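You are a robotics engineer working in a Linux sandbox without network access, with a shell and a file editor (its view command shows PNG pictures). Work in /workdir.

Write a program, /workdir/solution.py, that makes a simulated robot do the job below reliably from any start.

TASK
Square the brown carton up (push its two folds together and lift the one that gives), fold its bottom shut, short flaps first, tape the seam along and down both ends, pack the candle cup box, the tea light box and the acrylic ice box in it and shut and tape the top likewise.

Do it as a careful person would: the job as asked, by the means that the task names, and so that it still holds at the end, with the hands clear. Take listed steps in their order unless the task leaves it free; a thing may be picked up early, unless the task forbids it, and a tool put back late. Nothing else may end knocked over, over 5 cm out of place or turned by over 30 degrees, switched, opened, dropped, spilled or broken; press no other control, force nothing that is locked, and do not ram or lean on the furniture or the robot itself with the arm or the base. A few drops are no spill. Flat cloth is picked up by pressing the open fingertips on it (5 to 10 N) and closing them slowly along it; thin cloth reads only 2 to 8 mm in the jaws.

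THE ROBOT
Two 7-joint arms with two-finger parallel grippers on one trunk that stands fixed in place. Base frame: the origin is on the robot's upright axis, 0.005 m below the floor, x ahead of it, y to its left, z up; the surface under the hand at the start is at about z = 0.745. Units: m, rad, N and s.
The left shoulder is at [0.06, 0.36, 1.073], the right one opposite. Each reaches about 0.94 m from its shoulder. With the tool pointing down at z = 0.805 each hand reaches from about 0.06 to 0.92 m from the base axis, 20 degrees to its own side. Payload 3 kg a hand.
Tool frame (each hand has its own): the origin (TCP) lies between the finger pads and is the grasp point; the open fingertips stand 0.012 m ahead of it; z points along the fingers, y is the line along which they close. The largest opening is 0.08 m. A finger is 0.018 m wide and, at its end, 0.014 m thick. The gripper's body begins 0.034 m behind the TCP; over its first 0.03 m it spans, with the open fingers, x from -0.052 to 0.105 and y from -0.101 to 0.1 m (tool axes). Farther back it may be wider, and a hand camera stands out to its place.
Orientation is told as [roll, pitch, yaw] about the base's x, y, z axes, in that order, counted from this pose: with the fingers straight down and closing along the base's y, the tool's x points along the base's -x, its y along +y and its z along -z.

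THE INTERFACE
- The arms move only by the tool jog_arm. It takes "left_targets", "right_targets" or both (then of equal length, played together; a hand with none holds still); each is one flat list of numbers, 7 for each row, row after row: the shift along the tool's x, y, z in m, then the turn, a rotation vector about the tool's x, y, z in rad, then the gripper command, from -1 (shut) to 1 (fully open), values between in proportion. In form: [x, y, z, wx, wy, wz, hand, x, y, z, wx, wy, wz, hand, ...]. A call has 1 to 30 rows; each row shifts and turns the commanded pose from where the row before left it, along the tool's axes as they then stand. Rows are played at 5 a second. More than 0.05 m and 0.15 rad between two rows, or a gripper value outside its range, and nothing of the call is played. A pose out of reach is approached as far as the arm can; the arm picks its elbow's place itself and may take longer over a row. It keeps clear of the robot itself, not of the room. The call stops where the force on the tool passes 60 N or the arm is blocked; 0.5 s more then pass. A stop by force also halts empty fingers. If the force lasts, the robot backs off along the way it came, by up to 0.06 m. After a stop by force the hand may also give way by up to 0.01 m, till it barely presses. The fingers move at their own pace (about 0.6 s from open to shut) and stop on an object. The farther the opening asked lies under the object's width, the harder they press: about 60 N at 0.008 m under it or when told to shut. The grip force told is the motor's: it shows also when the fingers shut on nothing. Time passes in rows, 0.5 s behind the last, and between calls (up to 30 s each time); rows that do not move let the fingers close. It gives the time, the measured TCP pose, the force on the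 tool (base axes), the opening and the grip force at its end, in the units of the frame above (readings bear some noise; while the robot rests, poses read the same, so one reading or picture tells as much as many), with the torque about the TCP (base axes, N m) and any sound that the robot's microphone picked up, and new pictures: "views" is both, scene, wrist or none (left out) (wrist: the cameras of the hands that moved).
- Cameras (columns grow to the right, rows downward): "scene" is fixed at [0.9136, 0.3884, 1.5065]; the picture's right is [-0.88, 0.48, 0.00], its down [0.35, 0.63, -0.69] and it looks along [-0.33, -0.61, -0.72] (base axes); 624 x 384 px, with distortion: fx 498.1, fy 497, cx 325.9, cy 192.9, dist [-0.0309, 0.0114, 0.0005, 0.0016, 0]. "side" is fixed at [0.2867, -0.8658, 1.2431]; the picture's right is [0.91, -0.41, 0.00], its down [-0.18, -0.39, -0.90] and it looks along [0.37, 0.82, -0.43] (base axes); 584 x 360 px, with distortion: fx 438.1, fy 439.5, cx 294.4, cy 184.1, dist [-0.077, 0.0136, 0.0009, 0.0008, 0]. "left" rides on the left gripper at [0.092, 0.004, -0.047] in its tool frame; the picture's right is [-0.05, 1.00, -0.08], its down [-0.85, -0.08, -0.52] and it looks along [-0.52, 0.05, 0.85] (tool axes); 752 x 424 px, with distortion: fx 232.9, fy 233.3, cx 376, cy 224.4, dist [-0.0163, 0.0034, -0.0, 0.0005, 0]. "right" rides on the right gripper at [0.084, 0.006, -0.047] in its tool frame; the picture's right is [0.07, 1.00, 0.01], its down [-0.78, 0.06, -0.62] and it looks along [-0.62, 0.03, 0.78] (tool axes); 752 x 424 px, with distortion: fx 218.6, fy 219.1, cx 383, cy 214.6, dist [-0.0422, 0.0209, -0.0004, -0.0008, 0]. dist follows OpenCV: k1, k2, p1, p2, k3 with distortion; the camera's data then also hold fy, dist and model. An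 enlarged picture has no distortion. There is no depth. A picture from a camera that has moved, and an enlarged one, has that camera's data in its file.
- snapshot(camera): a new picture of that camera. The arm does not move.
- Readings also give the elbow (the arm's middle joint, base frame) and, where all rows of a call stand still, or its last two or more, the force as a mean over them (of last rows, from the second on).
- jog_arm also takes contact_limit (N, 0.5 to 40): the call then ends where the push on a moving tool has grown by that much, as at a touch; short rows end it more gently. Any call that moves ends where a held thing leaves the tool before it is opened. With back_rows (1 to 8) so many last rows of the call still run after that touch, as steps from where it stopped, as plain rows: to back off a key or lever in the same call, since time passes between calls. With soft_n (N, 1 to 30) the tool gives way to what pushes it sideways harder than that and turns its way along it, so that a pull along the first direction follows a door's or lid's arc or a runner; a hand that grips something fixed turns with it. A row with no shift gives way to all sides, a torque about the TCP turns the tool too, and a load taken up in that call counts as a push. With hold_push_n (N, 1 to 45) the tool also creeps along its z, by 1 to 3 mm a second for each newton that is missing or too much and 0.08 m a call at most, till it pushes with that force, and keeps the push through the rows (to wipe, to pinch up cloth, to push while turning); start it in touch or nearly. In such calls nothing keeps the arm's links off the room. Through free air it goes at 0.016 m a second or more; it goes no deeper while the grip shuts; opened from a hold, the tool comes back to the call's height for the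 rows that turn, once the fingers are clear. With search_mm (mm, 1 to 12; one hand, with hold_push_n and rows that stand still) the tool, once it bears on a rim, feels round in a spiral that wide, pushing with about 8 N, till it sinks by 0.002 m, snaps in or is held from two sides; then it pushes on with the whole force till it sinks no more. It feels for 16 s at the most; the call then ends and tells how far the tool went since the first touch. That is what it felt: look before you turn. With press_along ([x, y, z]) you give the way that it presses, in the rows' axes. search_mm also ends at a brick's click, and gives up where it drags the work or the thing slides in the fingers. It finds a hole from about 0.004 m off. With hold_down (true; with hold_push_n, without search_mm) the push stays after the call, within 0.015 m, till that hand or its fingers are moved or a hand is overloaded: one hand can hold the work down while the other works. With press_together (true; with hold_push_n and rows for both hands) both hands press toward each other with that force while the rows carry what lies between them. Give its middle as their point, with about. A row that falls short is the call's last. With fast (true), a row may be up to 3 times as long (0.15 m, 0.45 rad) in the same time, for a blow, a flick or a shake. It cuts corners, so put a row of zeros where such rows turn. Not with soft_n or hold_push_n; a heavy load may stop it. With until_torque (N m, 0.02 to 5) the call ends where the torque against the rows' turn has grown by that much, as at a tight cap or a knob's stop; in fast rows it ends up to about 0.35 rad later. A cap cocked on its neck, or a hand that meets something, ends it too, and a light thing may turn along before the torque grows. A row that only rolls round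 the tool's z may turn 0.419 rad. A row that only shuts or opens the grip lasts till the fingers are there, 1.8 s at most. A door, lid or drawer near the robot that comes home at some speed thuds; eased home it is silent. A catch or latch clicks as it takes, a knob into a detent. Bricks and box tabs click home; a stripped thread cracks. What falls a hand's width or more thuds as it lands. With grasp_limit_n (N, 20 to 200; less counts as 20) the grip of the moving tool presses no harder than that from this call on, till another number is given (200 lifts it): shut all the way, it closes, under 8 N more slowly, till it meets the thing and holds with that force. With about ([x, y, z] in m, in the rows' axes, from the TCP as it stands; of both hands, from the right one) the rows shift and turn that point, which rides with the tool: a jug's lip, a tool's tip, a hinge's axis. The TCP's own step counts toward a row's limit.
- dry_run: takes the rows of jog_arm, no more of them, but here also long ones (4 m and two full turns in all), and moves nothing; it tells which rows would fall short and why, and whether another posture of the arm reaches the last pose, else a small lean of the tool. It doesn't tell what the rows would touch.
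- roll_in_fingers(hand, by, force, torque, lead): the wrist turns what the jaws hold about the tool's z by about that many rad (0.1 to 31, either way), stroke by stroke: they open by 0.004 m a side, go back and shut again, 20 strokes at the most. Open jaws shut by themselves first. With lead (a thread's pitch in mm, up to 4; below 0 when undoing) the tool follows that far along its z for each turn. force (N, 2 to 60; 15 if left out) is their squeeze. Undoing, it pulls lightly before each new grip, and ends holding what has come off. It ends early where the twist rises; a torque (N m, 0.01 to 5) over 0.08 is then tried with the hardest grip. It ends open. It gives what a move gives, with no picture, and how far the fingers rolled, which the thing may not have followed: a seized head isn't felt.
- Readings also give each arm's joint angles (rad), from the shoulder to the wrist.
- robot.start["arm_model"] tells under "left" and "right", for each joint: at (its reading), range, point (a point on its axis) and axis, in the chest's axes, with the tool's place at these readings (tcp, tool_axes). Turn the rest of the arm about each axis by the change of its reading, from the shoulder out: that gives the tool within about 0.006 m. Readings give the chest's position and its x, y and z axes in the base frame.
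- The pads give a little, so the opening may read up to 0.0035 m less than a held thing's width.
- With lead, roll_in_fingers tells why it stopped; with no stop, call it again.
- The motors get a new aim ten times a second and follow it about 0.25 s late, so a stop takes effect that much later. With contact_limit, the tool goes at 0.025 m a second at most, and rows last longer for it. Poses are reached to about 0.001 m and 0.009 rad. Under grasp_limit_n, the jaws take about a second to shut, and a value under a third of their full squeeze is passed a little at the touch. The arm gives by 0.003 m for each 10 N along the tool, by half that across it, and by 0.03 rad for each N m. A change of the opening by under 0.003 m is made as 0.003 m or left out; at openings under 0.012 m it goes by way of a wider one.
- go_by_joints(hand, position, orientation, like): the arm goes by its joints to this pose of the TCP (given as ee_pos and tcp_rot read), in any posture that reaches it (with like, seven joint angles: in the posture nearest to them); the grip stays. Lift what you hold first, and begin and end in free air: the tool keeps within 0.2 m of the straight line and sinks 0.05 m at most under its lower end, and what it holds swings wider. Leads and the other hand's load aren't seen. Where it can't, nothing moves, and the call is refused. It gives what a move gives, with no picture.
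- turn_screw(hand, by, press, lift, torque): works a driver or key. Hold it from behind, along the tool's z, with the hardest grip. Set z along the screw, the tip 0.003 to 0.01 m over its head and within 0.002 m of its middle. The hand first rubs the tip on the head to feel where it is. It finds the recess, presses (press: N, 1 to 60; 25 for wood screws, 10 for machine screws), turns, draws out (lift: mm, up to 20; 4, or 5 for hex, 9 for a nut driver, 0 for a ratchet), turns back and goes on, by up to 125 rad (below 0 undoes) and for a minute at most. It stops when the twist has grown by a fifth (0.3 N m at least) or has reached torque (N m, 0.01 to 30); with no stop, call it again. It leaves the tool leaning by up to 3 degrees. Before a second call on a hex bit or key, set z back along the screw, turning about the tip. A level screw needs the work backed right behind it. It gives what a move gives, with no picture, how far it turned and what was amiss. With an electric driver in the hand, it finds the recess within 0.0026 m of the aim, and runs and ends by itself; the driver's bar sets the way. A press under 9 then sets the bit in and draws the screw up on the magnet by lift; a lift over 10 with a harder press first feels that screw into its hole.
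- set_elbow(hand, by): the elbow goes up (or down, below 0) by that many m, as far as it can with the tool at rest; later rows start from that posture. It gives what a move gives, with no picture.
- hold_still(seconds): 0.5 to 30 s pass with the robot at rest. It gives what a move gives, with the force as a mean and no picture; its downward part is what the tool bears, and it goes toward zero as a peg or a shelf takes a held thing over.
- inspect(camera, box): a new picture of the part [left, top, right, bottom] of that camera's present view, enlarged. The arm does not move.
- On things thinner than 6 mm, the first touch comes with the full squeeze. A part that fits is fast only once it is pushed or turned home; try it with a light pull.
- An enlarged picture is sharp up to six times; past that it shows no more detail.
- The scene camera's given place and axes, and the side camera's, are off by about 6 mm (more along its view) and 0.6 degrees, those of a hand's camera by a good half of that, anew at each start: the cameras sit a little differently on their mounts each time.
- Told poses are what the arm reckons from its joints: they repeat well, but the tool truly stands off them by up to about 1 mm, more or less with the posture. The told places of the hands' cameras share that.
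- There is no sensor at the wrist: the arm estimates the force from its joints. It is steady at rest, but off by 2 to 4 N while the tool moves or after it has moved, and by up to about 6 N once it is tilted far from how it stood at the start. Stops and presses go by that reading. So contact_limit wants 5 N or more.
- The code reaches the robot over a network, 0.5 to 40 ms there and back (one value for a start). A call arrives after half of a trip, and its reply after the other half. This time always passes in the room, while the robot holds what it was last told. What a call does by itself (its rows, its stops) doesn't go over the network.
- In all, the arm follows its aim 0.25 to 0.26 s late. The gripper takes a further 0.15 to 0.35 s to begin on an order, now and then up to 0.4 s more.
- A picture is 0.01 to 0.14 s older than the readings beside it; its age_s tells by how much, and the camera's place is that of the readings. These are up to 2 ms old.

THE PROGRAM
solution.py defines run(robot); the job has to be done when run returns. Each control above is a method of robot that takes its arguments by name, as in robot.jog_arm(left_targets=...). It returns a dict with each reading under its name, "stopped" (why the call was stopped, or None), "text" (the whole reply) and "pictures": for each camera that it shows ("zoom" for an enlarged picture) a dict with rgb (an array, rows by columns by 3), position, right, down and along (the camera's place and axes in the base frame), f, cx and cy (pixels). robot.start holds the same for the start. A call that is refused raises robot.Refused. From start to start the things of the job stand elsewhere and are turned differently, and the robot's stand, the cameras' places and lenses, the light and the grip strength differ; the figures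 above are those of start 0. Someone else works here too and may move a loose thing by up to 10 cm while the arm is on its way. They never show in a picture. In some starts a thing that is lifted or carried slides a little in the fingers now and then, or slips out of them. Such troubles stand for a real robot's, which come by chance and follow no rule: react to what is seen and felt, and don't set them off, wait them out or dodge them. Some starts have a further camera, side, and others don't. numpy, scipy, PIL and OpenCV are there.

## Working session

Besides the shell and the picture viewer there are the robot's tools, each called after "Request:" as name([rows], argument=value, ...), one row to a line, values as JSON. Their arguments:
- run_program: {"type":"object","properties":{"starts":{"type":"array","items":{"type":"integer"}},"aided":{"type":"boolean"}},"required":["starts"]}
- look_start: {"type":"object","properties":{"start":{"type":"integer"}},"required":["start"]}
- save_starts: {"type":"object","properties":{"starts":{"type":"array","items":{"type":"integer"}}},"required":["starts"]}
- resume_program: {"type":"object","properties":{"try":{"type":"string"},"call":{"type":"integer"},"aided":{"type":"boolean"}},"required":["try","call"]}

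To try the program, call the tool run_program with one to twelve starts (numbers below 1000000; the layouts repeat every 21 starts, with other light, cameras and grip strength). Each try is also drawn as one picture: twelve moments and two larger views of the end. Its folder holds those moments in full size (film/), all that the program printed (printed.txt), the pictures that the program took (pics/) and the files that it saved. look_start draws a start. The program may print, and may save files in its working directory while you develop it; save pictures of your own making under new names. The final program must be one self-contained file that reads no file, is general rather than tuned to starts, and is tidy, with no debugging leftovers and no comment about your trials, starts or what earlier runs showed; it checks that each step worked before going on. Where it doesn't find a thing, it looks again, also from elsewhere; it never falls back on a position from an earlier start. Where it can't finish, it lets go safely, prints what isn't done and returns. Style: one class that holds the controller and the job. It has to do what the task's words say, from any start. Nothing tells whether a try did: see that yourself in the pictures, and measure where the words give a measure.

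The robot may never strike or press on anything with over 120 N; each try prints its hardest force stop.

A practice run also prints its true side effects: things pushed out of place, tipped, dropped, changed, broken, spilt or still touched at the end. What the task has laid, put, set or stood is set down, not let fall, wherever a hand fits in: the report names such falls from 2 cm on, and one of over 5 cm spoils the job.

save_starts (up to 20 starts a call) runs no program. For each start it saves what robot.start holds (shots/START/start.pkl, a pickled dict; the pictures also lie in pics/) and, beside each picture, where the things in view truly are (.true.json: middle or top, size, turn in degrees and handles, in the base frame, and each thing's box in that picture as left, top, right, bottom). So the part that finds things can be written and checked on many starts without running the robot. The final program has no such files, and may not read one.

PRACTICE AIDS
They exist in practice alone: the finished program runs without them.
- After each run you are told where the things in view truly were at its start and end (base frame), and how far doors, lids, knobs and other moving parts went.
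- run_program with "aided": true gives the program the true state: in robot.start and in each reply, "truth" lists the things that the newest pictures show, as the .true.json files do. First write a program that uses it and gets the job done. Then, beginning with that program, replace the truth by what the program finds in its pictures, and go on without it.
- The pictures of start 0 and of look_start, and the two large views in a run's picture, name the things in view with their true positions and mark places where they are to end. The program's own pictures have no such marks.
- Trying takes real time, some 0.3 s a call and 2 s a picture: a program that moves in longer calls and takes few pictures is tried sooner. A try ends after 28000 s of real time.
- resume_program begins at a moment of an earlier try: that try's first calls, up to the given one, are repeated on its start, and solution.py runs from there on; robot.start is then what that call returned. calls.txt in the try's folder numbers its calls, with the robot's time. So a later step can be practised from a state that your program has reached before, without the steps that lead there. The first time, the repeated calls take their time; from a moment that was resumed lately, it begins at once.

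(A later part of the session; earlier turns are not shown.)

```bash
cd /workdir && cat src/c_look.py src/d_plan.py
```

```text
    # ------------------------------------------------------------------ looking

    def look(self, hands=HANDS):
        self.settle(hands, views="wrist")
        return [view_of(self.reading["pictures"][hand], self.mounts[hand]) for hand in hands]

    def look_round(self, offset):
        views = []
        for x, y, z, inward, tilt in SURVEY:
            self.move({hand: (offset + [x, y * SIDE[hand], z], lean(-heading(-inward * SIDE[hand]), tilt), OPEN)
                       for hand in HANDS})
            views += self.look()
        self.home(*HANDS)
        return views

    def make_out(self, views):
        """Finds the things of the job anywhere ahead. Returns the names of those that do not show."""
        middle = np.array([0.65, -0.05, 0.0])
        self.boxes = [thing(name, middle + UP * (TABLE + size[2] / 2)) for name, size in BOXES.items()]
        support = {box.name: locate(views, box, 0.55, np.arange(0, 180, 6), height=0.012) for box in self.boxes}
        self.table = np.median([box.middle[2] - BOXES[box.name][2] / 2 for box in self.boxes])
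        self.gun = thing("tape gun", middle + UP * (self.table + 0.029))
        self.carton = thing("carton", middle + UP * (self.table + BOARD), lying=True, angle=FLAT, folds=np.zeros(4), lower_fold=0)
        support.update({item.name: locate(views, item, 0.6, np.arange(-180, 180, 3)) for item in (self.gun, self.carton)})
        return [name for name in support if support[name] < 0.27]

    def survey(self):
        """Finds the things, the table's height and edges, and how the hands' cameras truly sit."""
        for offset in (Y * -0.06, X * 0.03 - Y * 0.15):
            views = self.look_round(offset)
            missing = self.make_out(views)
            if not missing:
                break
        require(not missing, "not to be seen: " + ", ".join(missing))
        things = [*self.boxes, self.gun, self.carton]
        rise = self.touch_table(things) - self.table
        self.table += rise
        for item in things:
            item.middle = item.middle + UP * rise
        errors = [(mount, "error", step) for mount in self.mounts.values() for step in np.diag([0.003] * 3 + [0.006] * 3)]
        fit(views, things, errors + [knob for item in things for knob in knobs_of(item)])
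        self.leaflet = thing("leaflet", [0.8, -0.05, self.table])
        if locate(views, self.leaflet, 0.5, np.arange(-180, 20, 2), tries=10) < 0.45:
            self.leaflet = None
        self.table_edges = table_edges(views, self.table, np.array([item.middle for item in [*things, self.leaflet] if item]))
        self.gun_home = changed(self.gun)

    def touch_table(self, things):
        """Feels for the table's height at a bare spot among the things."""
        blocks = blocks_of(things)
        spots = np.random.default_rng(0).dirichlet([0.5] * len(things), 300) @ [item.middle for item in things]
        spots[:, 2] = self.table + 0.012
        ways = [(hand, spot, lean(heading(yaw), 0)) for spot in spots for hand in HANDS for yaw in (135, 180, 225)]
        hand, spot, axes = max(ways, key=lambda way: min(clearance(hand_points(*way[1:], SHUT)[:12], blocks), 0.04,
                                                         0.97 - strain(*way)) - 0.03 * way[1][0])
        self.travel({hand: (spot + UP * 0.025, axes, jaws(0.014))})
        require(not self.move({hand: (spot - UP * 0.02,)}, speed=0.012, contact_limit=6), "the table is not where it seems")
        height = self.pose(hand)[0][2] - 0.0123
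        self.home(hand)
        return height

    def vantage(self, hand, target, swing):
        """A pose from which a hand's camera has a clear view of a place."""
        out = heading(bearing(shoulder(hand) - target) - swing * SIDE[hand])
        for away in (0.2, 0.14, 0.08, 0.02):
            pose = np.r_[(target + out * away)[:2], self.table + 0.33], lean(out, 150 * away - 15), OPEN
            if pose[0][0] > 0.3 and strain(hand, *pose[:2]) < 0.97:
                break
        return pose

    def find(self, item):
        """Looks where a thing is now, from a second place if need be. Returns the views that show it."""
        hands = sorted(HANDS, key=lambda hand: np.linalg.norm(shoulder(hand) - item.middle))
        if item is not self.carton or item.lying:
            hands.pop()
            self.make_way(*hands)
        for swing in (15, 45):
            self.travel({hand: self.vantage(hand, item.middle, swing) for hand in hands})
            views = self.look(hands)
            seen = changed(item)
            if locate(views, seen, 0.14, item.yaw + np.arange(-90, 90, 3)) > 0.35:
                vars(item).update(vars(seen))
                return views
        raise RuntimeError("the %s is not to be seen" % item.name)

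    def approach(self, item, goals):
        """Travels to poses close by a thing, and makes sure that it has not been moved meanwhile."""
        self.travel(goals)
        views, there, elsewhere = self.look(list(goals)), changed(item), changed(item)
        gain = locate(views, elsewhere, 0.12, item.yaw + np.arange(-30, 31, 3)) - fit(views, [there], knobs_of(there))
        seen = elsewhere if gain > 0.12 else there
        self.log("approach", item, there, elsewhere, gain)
        require(near(seen, item, 0.008, 6), "the %s has been moved" % item.name)

    def find_carton(self):
        """Looks at the standing carton, and at how far each of its upper flaps is folded."""
        views = self.find(self.carton)
        for flap in np.eye(4)[[1, 3, 0, 2]]:
            trials = [changed(self.carton, folds=self.carton.folds * (1 - flap) + flap * fold) for fold in range(-60, 101, 20)]
            self.carton.folds = max([changed(self.carton)] + trials,
                                    key=lambda trial: fit(views, [trial], [(trial, "folds", flap * 8)])).folds
        fit(views, [self.carton], knobs_of(self.carton))
        self.log("carton", views)

    # ------------------------------------------------------------------ planning

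    def on_table(self, points):
        """How far the outermost of these points lies inside the table's edges."""
        return min((offset - points @ normal).min() for normal, offset in self.table_edges)

    def standing(self, place, yaw, shut, folds=0.0):
        """The squared carton as it would stand on its flaps' tips or on its shut bottom."""
        middle = np.r_[place[:2], self.table + (TO_SHUT_FACE if shut else TO_FLAP_TIPS)]
        return thing("carton", middle, yaw, lying=False, angle=90.0, folds=np.full(4, folds), lower_fold=90 * shut)

    def work_at(self, yaw, long):
        """The hands' outermost poses round a carton at the origin, and points over all that then moves."""
        stages, points = [], []
        for shut in (False, True):
            carton = self.standing(np.zeros(2), yaw, shut, -55.0 * shut)
            stages += [{hand: back_from(pushing(carton, out, *UNDER), 0.05) for hand, out in sides(carton, long).items()}]
            stages += [{"left": on_flap(*flap, 12)} for flap in swivelling(carton, carton.middle, -90)[::3]]
            points += [outline(changed(carton, yaw=yaw - by)) for by in (0, 30, 60)]
            if long:
                guns = [rolling(carton, *place) for place in TAPE_CORNERS]
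                stages += [{"right": (gun.middle, gun.frame @ DOWN)} for gun in guns]
                points += [outline(gun) for gun in guns]
            if shut:
                stages += [bending(held_flaps(carton, long), *stage) for stage in ((107, 0.08), (55, 0))]
            elif long:
                stages += [clasping(carton, *stage) for stage in ((0, 0, -0.03), (0.06, 60, 0), (0.06, 120, 0), (-0.048, 180, -0.03))]
        poses = [(hand, *pose[:2]) for stage in stages for hand, pose in stage.items()]
        return poses, np.concatenate(points + [hand_points(*pose[1:]) for pose in poses])

    def plan_work(self):
        """Chooses where the carton is to stand, and its yaws for work on the long and on the short flaps."""
        fixed, gun, boxes = blocks_of([self.leaflet]), blocks_of([self.gun]), blocks_of(self.boxes)
        turns = {long: [(yaw, *self.work_at(yaw, long)) for yaw in yaws]
                 for long, yaws in ((True, range(-10, 21, 5)), (False, (-100, -90, -80)))}

        def merit(place, yaw, poses, points):
            reach = ARM * (1 - max(strain(hand, position + place, axes) for hand, position, axes in poses))
            margins = np.array([reach, clearance(points + place, fixed), self.on_table(place) - 0.11])
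            spared = min(clearance(points + place, gun), 0.03) * 3 + min(clearance(points + place, boxes), 0.03)
            return spared - np.exp(-margins / 0.015).sum() - abs(wrap(yaw, 90)) * 0.004, yaw, points + place

        places = [np.array([x, y, 0.0]) for x in np.arange(0.44, 0.71, 0.02) for y in np.arange(-0.26, 0.2, 0.02)]
        plans = [(place, *(max((merit(place, *option) for option in turns[long]), key=first) for long in (True, False)))
                 for place in places if self.on_table(place) > 0.1]
        require(plans, "there is no room on the table")
        place, long, short = max(plans, key=lambda plan: plan[1][0] + plan[2][0] - 0.3 * np.linalg.norm(plan[0] - [0.56, -0.12, 0]))
        self.work = SimpleNamespace(place=place, yaws={True: long[1], False: short[1]}, points=np.concatenate([long[2], short[2]]))
        self.log("work", long[0], short[0])

    def plan_opening(self):
        """Chooses where the flat carton is to be opened. Returns it there, and points over all that moves for that."""
        fixed, options = blocks_of([self.leaflet, self.gun]), []
        to_middle = X * WIDTH / 2
        for yaw in self.carton.yaw + np.arange(-100, 101, 10):
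            flat = changed(self.carton, middle=UP * self.carton.middle[2] - turn(UP, yaw) @ to_middle, yaw=yaw)
            stages = [opening(flat, *stage) for stage in OPENING[::3]] + [raising(changed(flat, angle=35))]
            poses = [(hand, *pose[:2]) for stage in stages for hand, pose in stage.items()]
            points = np.concatenate([hand_points(*pose[1:]) for pose in poses] + [outline(flat)])
            for place in level_grid(self.work.place, 5, 0.025).reshape(-1, 3):
                goal = changed(flat, middle=flat.middle + place)
                reach = ARM * (1 - max(strain(hand, position + place, axes) for hand, position, axes in poses))
                margins = np.array([reach, clearance(points + place, fixed), self.on_table(place) - 0.08,
                                    self.on_table(goal.middle - heading(yaw) * LENGTH / 2) - 0.05])
                effort = np.linalg.norm(place - self.work.place) + 0.002 * abs(yaw - self.carton.yaw) + 0.003 * abs(wrap(yaw - 90, 180))
                options.append((np.exp(-margins / 0.015).sum() + effort, goal, points + place))
        least = min(clearance(outline(self.carton), fixed), 0.01) - 0.003
        for _, goal, points in sorted(options, key=first):
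            swept = np.concatenate([outline(step) for step in between(self.carton, goal)])
            if clearance(swept, fixed) > least:
                return goal, np.concatenate([points, swept])
        raise RuntimeError("there is no room to open the carton")

    def others(self, item):
        return [other for other in (self.leaflet, self.gun, self.carton, *self.boxes) if other and other.name != item.name]

    def free_grips(self, item):
        return [way for way in grips(item) if room(*way, blocks_of(self.others(item))) > 0.002]

    def free_spot(self, item, busy):
        """The thing at the nearest place that is good to grip it at: one clear of the busy points if it can be lifted
        from where it is, else one that it can slide to."""
        ways, others = self.free_grips(item), self.others(item)
        solid, boxes = blocks_of(others), blocks_of([other for other in others if other.name in BOXES])
        later = blocks_of(others + [self.standing(self.work.place, self.work.yaws[False], True, -55.0)]) if ways else solid
        busy = busy[busy[:, 2] < self.table + 0.1]

        def serves(trial, margin):
            clear = not ways or clearance(busy, blocks_of([trial])) > margin + 0.008
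            return clear and any(room(hand, carried(pose, item, trial), later) > margin for hand, pose in ways or grips(item))

        def attainable(trial, margin):
            if self.on_table(outline(trial)) < min(margin - 0.015, self.on_table(outline(item))):
                return False
            if ways:
                return clearance(outline(trial), solid) > 0.008 and clearance(outline(trial), boxes) > 0.03 + margin / 2
            return all(clearance(outline(step), solid) > 0.003 for step in between(item, trial)[1:])

        if ways and serves(item, 0.002):
            return item
        trials = [(np.linalg.norm(middle - item.middle) + abs(by) * 0.0004, changed(item, middle=middle, yaw=item.yaw + by))
                  for middle in level_grid(item.middle, 32, 0.02).reshape(-1, 3) if self.on_table(middle) > 0.03
                  for by in (range(-90, 91, 30) if ways else [0])]
        trials.sort(key=first)
        for margin in (0.02, 0.01, 0.003):
            for _, trial in trials:
                if serves(trial, margin) and attainable(trial, margin):
                    return trial
        raise RuntimeError("there is no room for the " + item.name)
```

```bash
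cd /workdir && cat src/e_handle.py src/f_open.py src/g_flaps.py
```

```text
    # ------------------------------------------------------------------ handling things

    def slide(self, item, goal):
        """Presses fingertips on a thing and draws it over the table to a goal."""
        steps = between(item, goal)
        hand, pose = min(presses(item), key=lambda way: max(0.9, *(strain(way[0], *carried(way[1], item, step)[:2])
                                                                   for step in steps)))
        self.make_way(hand)
        self.approach(item, {hand: raised(pose, 0.07)})
        self.move({hand: raised(pose, 0.006)}, speed=0.08)
        require(not self.move({hand: raised(pose, -0.012)}, speed=0.012, contact_limit=6),
                "the fingers do not meet the " + item.name)
        pressed = raised(self.pose(hand), -0.0025)
        self.follow({hand: [carried(pressed, item, step) for step in steps[:1] + steps]}, speed=0.06, spin=0.4)
        self.log("slid")
        self.shift([hand], UP * 0.04, speed=0.1)
        item.middle, item.yaw = goal.middle, goal.yaw
        self.find(item)

    def take(self, item, goals, pitch=0):
        """Grips a thing in the way that suits both its place and one of its goals, and lifts it. Returns that goal."""
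        blocks = blocks_of(self.others(item))

        def cost(way):
            ends = way[1], carried(way[1], item, way[2])
            return sum(strain(way[0], *end[:2]) ** 8 - 200 * min(room(way[0], end, blocks), 0.005) for end in ends)

        hand, pose, goal = min([(*way, goal) for way in grips(item, pitch) for goal in goals], key=cost)
        self.make_way(hand)
        self.approach(item, {hand: raised(pose, 0.09)})
        self.move({hand: raised(pose, 0.04)}, speed=0.1)
        require(self.move({hand: pose}, speed=0.05, contact_limit=8), "the fingers met something beside the " + item.name)
        self.settle([hand], SHUT, grasp_limit_n=200 if item is self.gun else 20)
        self.settle([hand])
        position, axes = self.pose(hand)
        offset = axes.T @ (item.middle - position) * [1, 0, 1]
        self.load = SimpleNamespace(hand=hand, item=item, offset=offset, axes=pose[1].T @ axes_of(item))
        self.shift([hand], UP * 0.06, speed=0.08)
        self.check_load()
        return goal

    def load_width(self):
        return HANDLE if self.load.item is self.gun else BOXES[self.load.item.name][1]

    def check_load(self):
        require(abs(self.gap(self.load.hand) - self.load_width()) < 0.005, "the %s is not in the fingers" % self.load.item.name)

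    def look_at_load(self):
        """Sees how the held thing sits between the fingers."""
        load, views = self.load, self.look([self.load.hand])
        self.check_load()
        position, axes = self.pose(load.hand)
        seen = changed(load.item, middle=position + axes @ load.offset, frame=axes @ load.axes, yaw=0.0)
        knobs = [(seen, "middle", seen.frame[:, axis] * 0.004) for axis in (0, 2)] + [(seen, "pitch", 5.0)]
        support = fit(views, [seen], knobs, span=40)
        self.log("load", seen, support)
        if support > 0.35:
            load.offset, load.axes = axes.T @ (seen.middle - position), axes.T @ axes_of(seen)

    def holding(self, goal):
        """The pose of the hand that brings the held thing to a goal."""
        axes = axes_of(goal) @ self.load.axes.T
        return goal.middle - axes @ self.load.offset, axes

    def set_down(self, goal, over=0.02):
        """Lowers the held thing to a goal, feeling its way from so high over it, and lets it go."""
        hand, item = self.load.hand, self.load.item
        self.travel({hand: raised(self.holding(goal), over + 0.04)})
        self.look_at_load()
        pose = self.holding(goal)
        self.move({hand: raised(pose, over + 0.03)}, {hand: raised(pose, over)}, speed=0.08)
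        self.move({hand: raised(pose, -0.002)}, speed=0.05, contact_limit=7)
        self.log("lowered", self.pose(hand)[0] - pose[0])
        self.check_load()
        require(self.pose(hand)[0][2] - pose[0][2] < 0.008, "the %s does not go down" % item.name)
        self.settle([hand], jaws(self.load_width() + 0.009), grasp_limit_n=200)
        item.middle, item.yaw, self.load = goal.middle, goal.yaw, None
        self.withdraw([hand], 0.035, speed=0.05)
        self.shift([hand], UP * over)

    def clear_away(self, item, busy):
        """Brings a thing out of the busy points' way and to where it can be gripped."""
        for _ in range(4):
            if self.free_spot(item, busy) is item:
                return
            self.find(item)
            self.bring(item, self.free_spot(item, busy))
        raise RuntimeError("the %s stays in the way" % item.name)

    def bring(self, item, goal):
        if self.free_grips(item) and self.free_grips(goal):
            self.take(item, goal)
            self.set_down(goal)
        else:
            self.slide(item, goal)

    def make_room(self):
        self.plan_work()
        self.work.flat, points = self.plan_opening()
        for box in sorted(self.boxes, key=lambda box: not self.free_grips(box)):
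            self.clear_away(box, np.concatenate([self.work.points, points]))
        if clearance(self.work.points, blocks_of([self.gun])) < 0.01:
            self.clear_away(self.gun, np.concatenate([self.work.points, points]))

    def fetch_gun(self):
        self.clear_away(self.gun, self.work.points)

    def put_gun_back(self):
        self.find(self.gun)
        if not near(self.gun, self.gun_home, 0.02, 12):
            self.bring(self.gun, self.gun_home)
        require(near(self.gun, self.gun_home, 0.035, 22), "the tape gun is not in its place")

    # ------------------------------------------------------------------ squaring the carton up

    def lay_out(self):
        """Draws the flat carton to where both hands get at its folds."""
        self.find(self.carton)
        if not near(self.carton, self.work.flat, 0.01, 4):
            self.slide(self.carton, self.work.flat)
        require(near(self.carton, self.work.flat, 0.02, 7), "the carton does not slide")

    def open_up(self):
        """Pushes the carton's two folds together and lifts the one that gives."""
        stages = [opening(self.carton, *stage) for stage in OPENING]
        self.approach(self.carton, {hand: raised(pose, 0.08) for hand, pose in stages[0].items()})
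        self.move({hand: raised(pose, 0.006) for hand, pose in stages[0].items()}, speed=0.08)
        self.settle()
        self.aim = {hand: self.pose(hand) for hand in HANDS}
        self.move(*stages[:2], speed=0.03)
        self.log("at folds")
        self.move(*stages[2:3], speed=0.015)
        self.log("pressed")
        self.move(*stages[3:4], speed=0.015)
        self.log("6")
        self.move(*stages[4:], speed=0.04, spin=0.25)
        self.log("opened")
        self.wait(SETTING)
        self.move(*stages[:5:-1], *(opening(self.carton, angle, -0.004, 12, 25) for angle in (35, 25)), speed=0.04, spin=0.25)
        self.move({hand: (position + axes[:, 0] * 0.02 + UP * 0.04,) for hand, (position, axes) in self.aim.items()}, speed=0.1)
        self.carton.angle = 35.0
        self.find(self.carton)
        require(self.carton.angle > 15, "the carton stays flat")

    def stand_up(self):
        """Lifts the half open carton by a bottom flap, and stands it on its top flaps."""
        carton = self.carton
        (hand, pose), = raising(carton).items()
        self.make_way(hand)
        self.approach(carton, {hand: raised(back_from(pose, 0.06), 0.05)})
        self.follow({hand: [(pose[0] + heading(carton.yaw - 90) * 0.04 - UP * 0.012,), raised(pose, -0.012), pose]}, speed=0.1)
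        self.shut_on_flaps([hand])
        goal = self.standing(self.work.place, carton.yaw + wrap(self.work.yaws[False] - carton.yaw, 180), False)
        goal.angle, out = carton.angle, heading(goal.yaw + 90)
        position = hinge_of(goal, out) + UP * 0.056
        self.follow({hand: [(np.r_[pose[0][:2], position[2] + 0.025], turn(heading(carton.yaw), -60) @ pose[1]),
                            (position + UP * 0.025, frame(-slant(out, 15), heading(goal.yaw)))]}, speed=0.1)
        self.log("hanging")
        self.move({hand: (position, frame(-slant(out, 5), heading(goal.yaw)))}, speed=0.04)
        vars(carton).update(vars(goal))
        self.let_go([hand])
        self.find_carton()

    def shear(self):
        """Works the carton past square by its short flaps, so that it springs back to square."""
        carton, spring = self.carton, 47.0
        for _ in range(3):
            beyond = 90 + np.copysign(spring, 90 - carton.angle)
            goal = self.standing(self.work.place, carton.yaw + wrap(self.work.yaws[False] - carton.yaw, 180), False)
            self.pinch(held_flaps(carton, False), 0, 10)
            angles = np.r_[np.linspace(carton.angle, beyond, 14), np.linspace(beyond, 90, 7)]
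            states = [carton] + [changed(goal, angle=angle) for angle in angles]
            self.move(*(bending(held_flaps(state, False), 25, 0.03) for state in states), speed=0.1, spin=0.45)
            self.move(bending(held_flaps(goal, False), 12, 0.001), speed=0.05)
            vars(carton).update(vars(goal))
            self.let_go(HANDS)
            self.find_carton()
            if abs(carton.angle - 90) < 3:
                return
            spring = abs(beyond - carton.angle)
        raise RuntimeError("the carton does not stay square")

    # ------------------------------------------------------------------ flaps

    def shut_on_flaps(self, hands):
        self.settle(hands, SHUT)
        self.settle(hands)
        require(all(0.0012 < self.gap(hand) < 0.006 for hand in hands), "a flap is not in the fingers")

    def pinch(self, flaps, splay, tilt):
        """Takes hold of flaps that are splayed so far, and brings them to the hands' tilt."""
        poses = {hand: (*on_flap(*flap, splay, tilt), jaws(0.06)) for hand, flap in flaps.items()}
        self.approach(self.carton, {hand: back_from(pose, 0.07) for hand, pose in poses.items()})
        self.move(poses, speed=0.08)
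        self.move({hand: (*on_flap(*flap, tilt), jaws(0.02)) for hand, flap in flaps.items()}, speed=0.05)
        self.shut_on_flaps(flaps)

    def let_go(self, hands):
        self.settle(hands, jaws(0.04))
        self.withdraw(hands, 0.06)

    def splay(self, long):
        """Bends two opposite flaps outward till they stay there."""
        flaps = held_flaps(self.carton, long)
        self.pinch(flaps, 0, 35 if long else 22)
        stages = (45, 0), (60, 0.01), (75, 0.03), (90, 0.05), (107, 0.08), (90, 0.06), (70, 0.03), (55, 0.01), (55, 0.001)
        self.move(*(bending(flaps, *stage) for stage in stages), speed=0.1, spin=0.5)
        self.carton.folds[int(long)::2] = -52
        self.let_go(HANDS)
        self.find_carton()
        require(max(self.carton.folds[int(long)::2]) < -25, "the flaps do not stay out")

    def swivel(self, long):
        """Turns the carton by its near flap till its long or its short walls face the hands."""
        carton = self.carton
        by = wrap(self.work.yaws[long] - carton.yaw + 60, 180) - 60
        goal = changed(carton, middle=self.work.place + UP * carton.middle[2], yaw=carton.yaw + by)
        flaps = swivelling(carton, goal.middle, by)
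        self.make_way("left")
        self.pinch({"left": flaps[0]}, -carton.folds[round((bearing(flaps[0][1]) - carton.yaw) / 90) % 4], 12)
        self.move(*(bending({"left": flap}, 12, 0.001) for flap in flaps), speed=0.08, spin=0.5)
        vars(carton).update(vars(goal))
        self.let_go(["left"])
        self.find_carton()
        require(near(carton, goal, 0.02, 6), "the carton does not follow")

    def reach_under(self, outs):
        """Brings hands to the outside of flaps, however far these are splayed."""
        poses = {hand: pushing(self.carton, out, *UNDER) for hand, out in outs.items()}
        self.approach(self.carton, {hand: back_from(pose, 0.05) for hand, pose in poses.items()})
        self.move(poses, speed=0.1)

    def push(self, outs, stages):
        self.follow({hand: [pushing(self.carton, out, *stage) for stage in stages] for hand, out in outs.items()}, speed=0.04)

    def fold_short_flaps(self, packed):
        """Folds the short flaps in, as far past shut as there is room, and holds them till their creases have set."""
        outs = sides(self.carton, False)
        self.reach_under(outs)
        self.push(outs, [(-30, 0.052, 48), (0, 0.05, 44), (30, 0.04, 50), (60, 0.024, 57), (90, 0.02, 57), (105, 0.019, 57)]
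                  + [(122, 0.018, 55)] * (not packed))
        self.log("shorts pushed")
        self.wait(SETTING)
        self.push(outs, [(90, 0.02, 57), (50, 0.022, 57)])
        self.carton.folds[::2] = 55 if packed else 65
        self.withdraw(HANDS, 0.06)
        self.find_carton()
        require(min(self.carton.folds[::2]) > 40, "a short flap stands up")

    def fold_long_flaps(self, packed):
        """Folds the long flaps in; the right hand holds the short ones down till the first lies on them."""
        carton, outs = self.carton, sides(self.carton, True)
        depth = -0.005 if packed else -0.03
        self.make_way("right")
        self.approach(carton, {"right": holding_shorts(carton, 0.07)})
        self.move({"right": holding_shorts(carton, depth)}, speed=0.05)
        carton.folds[::2] = 95 if packed else 115
        self.reach_under({"left": outs["left"]})
        stages = [((-30, 0.055, 46), depth), ((0, 0.058, 40), depth), ((20, 0.055, 40), depth), ((33, 0.052, 41), depth),
                  ((45, 0.05, 43), max(depth, -0.012)), ((70, 0.042, 44), -0.005), ((92, 0.035, 44), -0.005), ((98, 0.035, 44), -0.005)]
        self.move(*({"left": pushing(carton, outs["left"], *stage), "right": holding_shorts(carton, height)}
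                    for stage, height in stages), speed=0.04)
        self.log("left long")
        self.move({"right": holding_shorts(carton, 0.12)}, speed=0.1)
        self.travel({"right": back_from(pushing(carton, outs["right"], *UNDER), 0.05)})
        self.push({"right": outs["right"]}, [UNDER, (-30, 0.055, 44), (0, 0.058, 36), (20, 0.055, 36), (45, 0.048, 38),
                                             (70, 0.04, 38), (93, 0.035, 38), (98, 0.035, 38)])
        self.log("right long")
        self.wait(SETTING)
        self.push(outs, [(fold, 0.037, 42) for fold in (80, 65, 45, 35)])
        carton.folds[:] = 65, 45, 65, 45
        self.withdraw(HANDS, 0.06)
        self.find_carton()
        require(min(carton.folds[1::2]) > 28, "a long flap stands up")

    def turn_over(self):
        """Clasps the carton between the fingertips of both hands and turns it onto its shut bottom."""
        carton = changed(self.carton)
        self.approach(self.carton, {hand: raised(pose, 0.12) for hand, pose in clasping(carton, 0, 0, -0.03).items()})
        self.move(clasping(carton, 0, 0, -0.03))
        self.settle()
        self.aim = {hand: self.pose(hand) for hand in HANDS}
        free = self.force("left") - self.force("right")
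        self.move(clasping(carton, 0, 0, SQUEEZE), speed=0.04)
        self.move(clasping(carton, 0.06, 0, SQUEEZE), speed=0.07)
        self.log("clasped", (self.force("left") - self.force("right") - free) @ sides(carton, True)["left"])
        require((self.force("left") - self.force("right") - free) @ sides(carton, True)["left"] > 5, "the carton is not clasped")
        self.move(*(clasping(carton, 0.06, turned, SQUEEZE) for turned in range(6, 181, 6)),
                  clasping(carton, -0.035, 180, SQUEEZE), speed=0.07)
        self.move(clasping(carton, -0.05, 180, SQUEEZE), speed=0.025, contact_limit=8)
        self.log("turned")
        vars(self.carton).update(vars(self.standing(carton.middle, carton.yaw, True)))
        self.move(clasping(carton, -0.047, 180, -0.03), speed=0.06)
        self.move(clasping(carton, 0.17, 180, -0.06))
        self.find_carton()

    def pack_box(self, box, offset, roll, height):
        """Sets a box crosswise into the carton, `offset` from its middle; a rolled hand dips deeper into the opening."""
        self.find(box)
        along = heading(wrap(self.carton.yaw - 90, 180) + 90)
        middle = np.r_[(self.carton.middle + along * offset)[:2], self.table + height]
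        goals = [changed(box, middle=middle, yaw=bearing(along) + by, frame=turn(np.cross(along, UP), roll)) for by in (90, -90)]
        self.set_down(self.take(box, goals, 12 if roll else 0), over=0.095 if roll else 0.06)
        self.find_carton()
```

```bash
cd /workdir && cat src/h_tape.py src/j_job.py src/x_aid.py; cat dev/p1.py dev/v6.py dev/mk.sh dev/sub.py
```

```text
    # ------------------------------------------------------------------ tape

    def hold_down(self, along, axes, opening, depth):
        """Presses the left fingertips on the long flaps, so that they lie shut."""
        pose = touching(self.carton.middle + seam(self.carton) * along + UP * TO_SHUT_FACE, UP, axes), axes, jaws(opening)
        self.travel({"left": raised(pose, 0.07)})
        self.move({"left": raised(pose, 0.005)}, speed=0.05)
        self.move({"left": raised(pose, -depth)}, speed=0.02)
        self.holding_down = True
        self.log("holding")

    def roll(self, *places, speed=0.04):
        """Brings the gun's roller through places: along the seam, over the carton's middle, and the gun's slope."""
        way = []
        for place in places:
            count = int(abs(place[2] - self.roller[2]) / 5) + 1
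            way += [self.holding(rolling(self.carton, *step)) for step in np.linspace(self.roller, place, count + 1)[1:]]
            self.roller = np.array(place)
        self.follow({"right": way + way[-1:] * 2}, speed=speed, spin=0.45)
        self.log("roll")

    def roller_place(self):
        position, axes = self.pose("right")
        offset = position + axes @ (self.load.offset + self.load.axes @ ROLLER) - self.carton.middle
        return np.array([offset @ seam(self.carton), offset[2]])

    def give(self, normal, slope):
        """How far the roller yields to 1 N from a surface whose normal is given in the section."""
        lever = np.cross(rolling(self.carton, 0, 0, slope).frame @ ROLLER, seam(self.carton) * normal[0] + UP * normal[1])
        return 0.00015 + 0.03 * lever @ lever

    def feel(self, place, normal):
        """Presses the roller on a surface expected at `place`. Returns by how much that stands out farther."""
        direction = seam(self.carton) * normal[0] + UP * normal[1]
        step = np.r_[normal, 0] * self.give(normal, place[2]) * ROLLING_FORCE
        free = self.force("right") @ direction
        for attempt in range(1, 7):
            self.roll(place - step * attempt, speed=0.02)
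            if self.force("right") @ direction - free > 0.6 * ROLLING_FORCE:
                return (self.roller_place() - place[:2]) @ normal
        raise RuntimeError("the roller does not meet the carton")

    def tape_far_end(self):
        self.roll((0.118, 0.007, 10))
        far = 0.1085 + self.feel((0.1085, 0.007, 10), (1, 0))
        pressed = far - ROLLING_FORCE * self.give((1, 0), 10)
        self.roll((pressed, 0.048, 10))
        self.roll((pressed, 0.066, 10), (far - 0.018, 0.069, 10))
        return far

    def tape_seam(self, far):
        """Rolls along the seam, while the left hand changes from its near end to its far one."""
        left = sides(self.carton, True)["left"]
        top = 0.0638 + self.feel((far - 0.02, 0.0638, 10), (0, 1))
        places = [(along, top - 1.2 * ROLLING_FORCE * self.give((0, 1), slope), slope)
                  for along, slope in ((0.06, 10), (-0.005, 10), (-0.025, -5), (-0.045, -18), (-0.065, -32), (-0.085, -45))]
        self.roll(*places[:2])
        self.shift(["left"], UP * 0.06, speed=0.1)
        self.move({"left": (self.aim["left"][0] + left * 0.2 + UP * 0.03, lean(left, 15), jaws(0.028))})
        self.roll(*places[2:])
        self.hold_down(0.06, lean(left, 15), 0.028, 0.005)

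    def tape_near_end(self):
        """Rolls down the near wall and tips the gun till its blade cuts the tape."""
        self.roll((-0.097, 0.061, -52), (-0.117, 0.064, -62), (-0.117, 0.041, -65), speed=0.025)
        pressed = -0.1085 - self.feel((-0.1085, 0.041, -65), (-1, 0)) + ROLLING_FORCE * self.give((-1, 0), -65)
        self.roll((pressed, 0.005, -65))
        for slope in range(-54, -11, 6):
            self.roll((pressed, 0.005, slope))
            if "snap" in self.reading["text"]:
                break
        self.roll((-0.13, 0.01, slope))

    def tape(self):
        """Lays one strip up the far end, along the seam and down the near end."""
        carton = self.carton
        self.make_way("left")
        self.hold_down(-0.07, lean(-seam(carton), 20), 0.074, 0.007)
        self.travel({"right": self.vantage("right", carton.middle, 60)})
        carton.folds[:] = 90
        self.log("held", fit(self.look(), [carton], knobs_of(carton)[:5]))
        self.find(self.gun)
        self.take(self.gun, [self.gun])
        self.home("right")
        self.look_at_load()
        self.roller = 0.14, 0.007, 10
        aside = np.array([0.6, -0.3, self.table + 0.36]), self.holding(rolling(carton, 0, 0, -70))[1]
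        self.follow({"right": [aside, self.holding(rolling(carton, 0.14, 0.12, 10)), self.holding(rolling(carton, *self.roller))]})
        self.settle(["right"])
        self.aim["right"] = self.pose("right")
        self.tape_seam(self.tape_far_end())
        self.tape_near_end()
        self.holding_down = False
        self.shift(["left"], UP * 0.08, speed=0.1)
        self.home("left")
        self.roll((-0.13, 0.15, -10), speed=0.15)
        self.move({"right": aside})
        self.home("right")
        self.set_down(changed(self.gun))
        self.find_carton()
        require(min(carton.folds[1::2]) > 80, "the tape does not hold the flaps")

    # ------------------------------------------------------------------ the job

    def recover(self):
        """Lets go, sets down what is held and brings the hands clear."""
        self.aim, self.holding_down = {hand: self.pose(hand) for hand in HANDS}, False
        load = self.load
        if load and self.gap(load.hand) < 0.01:
            load.item.middle, self.load = np.r_[self.aim[load.hand][0][:2], load.item.middle[2]], None
        free = [hand for hand in HANDS if not self.load or hand != load.hand]
        self.settle(free, OPEN)
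        self.withdraw(free, 0.03)
        self.home(*free)
        if self.load:
            self.home(load.hand)
            self.set_down(changed(load.item))
            self.home(load.hand)

    def insist(self, step, *arguments):
        """Takes a step; where that fails, lets go, looks again and takes it anew."""
        for tries_left in (2, 1, 0):
            try:
                return step(*arguments)
            except (RuntimeError, self.robot.Refused) as trouble:
                print("Trouble:", trouble)
                self.log("trouble")
                self.recover()
                if not tries_left:
                    raise
                if self.work:
                    self.find(self.carton) if self.carton.lying else self.find_carton()

    def pack(self, name, *how):
        self.pack_box(next(box for box in self.boxes if box.name == name), *how)

    def parts(self):
        return [
            ("finding the things and making room", [(self.survey,), (self.make_room,)]),
            ("squaring the carton up", [(self.lay_out,), (self.open_up,), (self.stand_up,), (self.shear,)]),
            ("folding the bottom shut", [(self.fold_short_flaps, False), (self.swivel, True), (self.fold_long_flaps, False)]),
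            ("taping the bottom", [(self.fetch_gun,), (self.tape,)]),
            ("turning the carton over", [(self.turn_over,), (self.splay, True), (self.swivel, False), (self.splay, False)]),
            ("packing the candle cup box", [(self.pack, "candle cup box", 0.0365, 15, 0.042)]),
            ("packing the tea light box", [(self.pack, "tea light box", -0.0365, -15, 0.043)]),
            ("packing the acrylic ice box", [(self.pack, "acrylic ice box", 0.025, 0, 0.0705)]),
            ("folding the top shut", [(self.fold_short_flaps, True), (self.swivel, True), (self.fold_long_flaps, True)]),
            ("taping the top", [(self.tape,)]),
            ("putting the tape gun back", [(self.put_gun_back,), (self.home, *HANDS)]),
        ]

    def run(self):
        parts = self.parts()
        try:
            while parts:
                for step in parts[0][1]:
                    self.insist(*step)
                parts.pop(0)
            print("The carton is packed, shut and taped.")
        except (RuntimeError, self.robot.Refused) as trouble:
            print("Stopped (%s). Not done: %s." % (trouble, "; ".join(name for name, _ in parts)))


import pickle, os
np.set_printoptions(precision=4, suppress=True, linewidth=200)


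class Counter:
    def __init__(s, robot, base):
        s.robot, s.n, s.start, s.Refused, s.truth = robot, base, robot.start, robot.Refused, {}
        s.take(robot.start)
    def take(s, o):
        t = o.get('truth') or []
        for x in (t.get('things', []) if isinstance(t, dict) else t): s.truth[x['name']] = x
        return o
    def __getattr__(s, k):
        def call(**kw):
            s.n += 1
            o = s.take(getattr(s.robot, k)(**kw))
            if k == 'jog_arm':
                odd = [l[:160] for l in o['text'].split('\n') if not l.startswith(('time', 'left_', 'right_', 'chest', 'left joints allow', 'right joints allow', 'stops so far'))]
                if odd: print('  [%d]' % s.n, odd, *[np.round(o[h + '_joint angles'], 1) for h in HANDS if 'reach' in o['text'] and h + ' hand out' in o['text']])
            return o
        return call


def panel_centres(th, fl):
    w = np.array([np.cos(th), 0, np.sin(th)]); S, T, N = np.eye(3); m = np.array([np.sin(th), 0, -np.cos(th)])
    o = N * 0.00175; W = {'front': (o, N, 0.0503), 'back': (o + w * WIDTH, -N, 0.0503), 'left': (o - S * LENGTH / 2 + w * WIDTH / 2, m, 0.046), 'right': (o + S * LENGTH / 2 + w * WIDTH / 2, -m, 0.046)}
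    out = {}
    for k, (c, i, h) in W.items():
        out['brown carton' if k == 'front' else 'brown carton %s wall' % k] = c - i * 0.00175
        for e, sg in (('top', 1), ('bottom', -1)):
            n = 'brown carton %s %s flap' % (k, e); a = np.radians(fl.get(n, 0))
            out[n] = c + T * sg * (h + 0.0342 * np.cos(a)) + i * (0.0342 * np.sin(a) - 0.00175)
    return out


class Aided(CartonJob):
    verbose = True
    def true_state(s, cams=('scene', 'side')):
        r = s.robot; r.truth = {k: v for k, v in r.truth.items() if 'carton' not in k}
        for c in cams + HANDS:
            if c in HANDS and sum('carton' in k for k in r.truth) > 6 and any('wall' in k for k in r.truth): break
            try: r.snapshot(camera=c)
            except r.Refused: pass
        t = r.truth; fl = {k: v['now'] for k, v in t.items() if 'flap' in k}
        th = [t[k]['now'] for k in ('brown carton left wall', 'brown carton right wall') if k in t] + [180 - t[k]['now'] for k in ('brown carton back wall',) if k in t]
        th = np.radians((th + [88])[0]); M = panel_centres(th, fl); K = [k for k in M if k in t]
        if len(K) < 3: return None
        A = np.array([M[k] for k in K]); B = np.array([t[k]['centre'] for k in K])
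        R = Rotation.align_vectors(B - B.mean(0), A - A.mean(0))[0].as_matrix(); o = B.mean(0) - R @ A.mean(0)
        mid = o + R @ (np.array([np.cos(th), 0, np.sin(th)]) * WIDTH / 2 + [0, 0, 0.00175])
        return SimpleNamespace(middle=mid, R=R, origin=o, angle=np.degrees(th), flaps=fl, yaw=bearing(R[:, 0]))
    def note(s, tag):
        if not s.verbose: return
        c = s.true_state()
        txt = '' if c is None else 'th %.0f %s mid %s yaw %.0f T %s' % (c.angle, ' '.join('%s%s=%.0f' % (k.split()[2][0], k.split()[3][0], v) for k, v in sorted(c.flaps.items(), key=lambda a: a[0].split()[3] + a[0]) if abs(v) > 2), np.round(c.middle, 3), c.yaw, np.round(c.R[:, 1], 2))
        print('%d %s | L%s R%s | %s' % (s.robot.n, tag, s.force('left'), s.force('right'), txt))
    def find_carton(s):
        c = s.true_state(); old = s.carton.yaw if s.carton else c.yaw
        s.carton = SimpleNamespace(middle=c.middle, yaw=old + wrap(c.yaw - old, 180), angle=c.angle)
    def find_boxes(s):
        for n in BOXES:
            t = s.robot.truth[n]; s.boxes[n] = SimpleNamespace(middle=np.array(t['centre']), yaw=t['yaw'])
    def save(s, name):
        pickle.dump({k: v for k, v in s.__dict__.items() if k not in ('robot', 'reading')}, open('state_%d.pkl' % s.robot.n, 'wb'))
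        print('== %d %s t=%.0f' % (s.robot.n, name, s.reading['time']))
    def load(s, f):
        s.__dict__.update(pickle.load(open(f, 'rb')))

    def find_gun(s):
        t = s.robot.truth['red tape gun']; s.gun = SimpleNamespace(middle=np.array(t['centre']), yaw=t['yaw'])
    def zoom(s, cam, P, rad):
        pic = s.robot.snapshot(camera=cam)['pictures'][cam]; d = P - pic['position']; z = d @ pic['along']
        u, v, r = pic['cx'] + pic['f'] * (d @ pic['right']) / z, pic['cy'] + pic['f'] * (d @ pic['down']) / z, rad / z * pic['f']
        H, W = pic['rgb'].shape[:2]
        s.robot.inspect(camera=cam, box=[int(max(0, u - r * W / H)), int(max(0, v - r)), int(min(W, u + r * W / H)), int(min(H, v + r))])
import sys,pickle,time,glob
exec(''.join(open(f).read() for f in sorted(glob.glob('src/[a-w]_*.py'))))
np.set_printoptions(precision=2,suppress=True,linewidth=200)
S=pickle.load(open('data/scenes.pkl','rb'))
class Fake(CartonJob):
    def __init__(s,k):
        s.table,I,s.table_edges=pickle.loads(pickle.dumps(S[k])); s.boxes=I[:3]; s.carton,s.gun,s.leaflet=I[3:]; s.txt=''; s.moves=[]
    def log(s,tag,*a): s.txt+=' %s'%np.array(a)
    def find(s,i): pass
    def bring(s,i,g):
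        s.txt+=' %s%s'%(i.name[:3],'' if s.free_grips(i) and s.free_grips(g) else '(slide)'); s.moves.append((changed(i),g)); i.middle,i.yaw=g.middle,g.yaw
def one(k):
    j=Fake(k); t=time.time(); flat0=changed(j.carton)
    try:
        j.make_room(); j.carton=j.standing(j.work.place,j.work.yaws[True],False); j.fetch_gun()
    except RuntimeError as e: j.txt+=' !!%s'%e
    print(k,j.work.place[:2],list(j.work.yaws.values()),j.txt,'%.0fs'%(time.time()-t),flush=True)
    im=np.full((300,330,3),255,np.uint8); px=lambda P:(int((0.55-P[1])/0.004),int((1.3-P[0])/0.004))
    for n,o in j.table_edges: cv2.line(im,px(n*o+np.cross(UP,n)*2),px(n*o-np.cross(UP,n)*2),(255,0,0))
    def dr(i,c):
        for a,b in edges_of(shape(i)[0]): cv2.line(im,px(a),px(b),c)
    dr(flat0,(210,210,210))
    for a,b in j.moves: dr(a,(210,210,210)); cv2.line(im,px(a.middle),px(b.middle),(0,0,255))
    if hasattr(j.work,'flat'): dr(j.work.flat,(0,160,255))
    for i in j.others(flat0)+[j.carton]: dr(i,(0,100,0))
    for p in j.work.points[j.work.points[:,2]<j.table+0.07]: cv2.circle(im,px(p),0,(255,0,255))
    cv2.putText(im,str(k),(4,16),0,0.6,(0,0,255),2); return im
if __name__=='__main__':
    from multiprocessing import Pool
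    ims=Pool(2).map(one,[int(a) for a in sys.argv[1:]] or range(21),1)
    while len(ims)%6: ims.append(ims[0]*0)
    cv2.imwrite('tmp/a.png',np.vstack([np.hstack(ims[i:i+6]) for i in range(0,len(ims),6)]))
import sys; sys.path.insert(0,'dev')
from v3 import *
ims=[]; S={}
for k in range(21):
    d=pickle.load(open('data/s%d.pkl'%k,'rb')); t=d['truth']; I,M=pickle.load(open('tmp/fit%d.pkl'%k,'rb')); V=[view_of(v,M[v['hand']]) for v in d['views']]; T=t['candle cup box']['foot_top_z'][0]
    E=table_edges(V,T,np.array([i.middle for i in I])); S[k]=(T,I,E); E=[(0,*e) for e in E]
    o=np.array([0.7,-0.1,T]); g=level_grid(o,140,0.0045)
    st=[]
    for v in V:
        p=project(v,g); a=sample(v.picture['rgb'],p).astype(float); a[~shows(v,p)]=np.nan; st.append(a)
    im=np.nan_to_num(np.nanmedian(st,0)).astype(np.uint8)[:,:,::-1].copy(); px=lambda P:tuple(int(round(a)) for a in (P-o)[:2]/0.0045+140)
    for e in E: cv2.line(im,px(e[1]*e[2]+np.cross(UP,e[1])*2),px(e[1]*e[2]-np.cross(UP,e[1])*2),(255,0,0))
    for i in I:
        for a,b in shape(i)[1]: cv2.line(im,px(a),px(b),(0,160,0))
    im=im.transpose(1,0,2)[::-1,::-1].copy(); cv2.putText(im,str(k),(4,16),0,0.6,(0,0,255),2); ims.append(im)
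while len(ims)%6: ims.append(im*0)
cv2.imwrite('tmp/a.png',np.vstack([np.hstack(ims[i:i+6]) for i in range(0,len(ims),6)])); pickle.dump(S,open('data/scenes.pkl','wb'))
#!/bin/bash
cd /workdir; cat src/[a-w]_*.py src/x_aid.py "$@" > solution.py; python3 -m py_compile solution.py
def sub(f,*pairs):
    f='/workdir/'+f; s=open(f).read()
    for a,b in pairs:
        assert a in s,(f,a); s=s.replace(a,b)
    open(f,'w').write(s)
def cut(f,a,b,new):
    f='/workdir/'+f; s=open(f).read(); i=s.index(a); k=s.index(b,i) if b else len(s)
    open(f,'w').write(s[:i]+new+s[k:])
```

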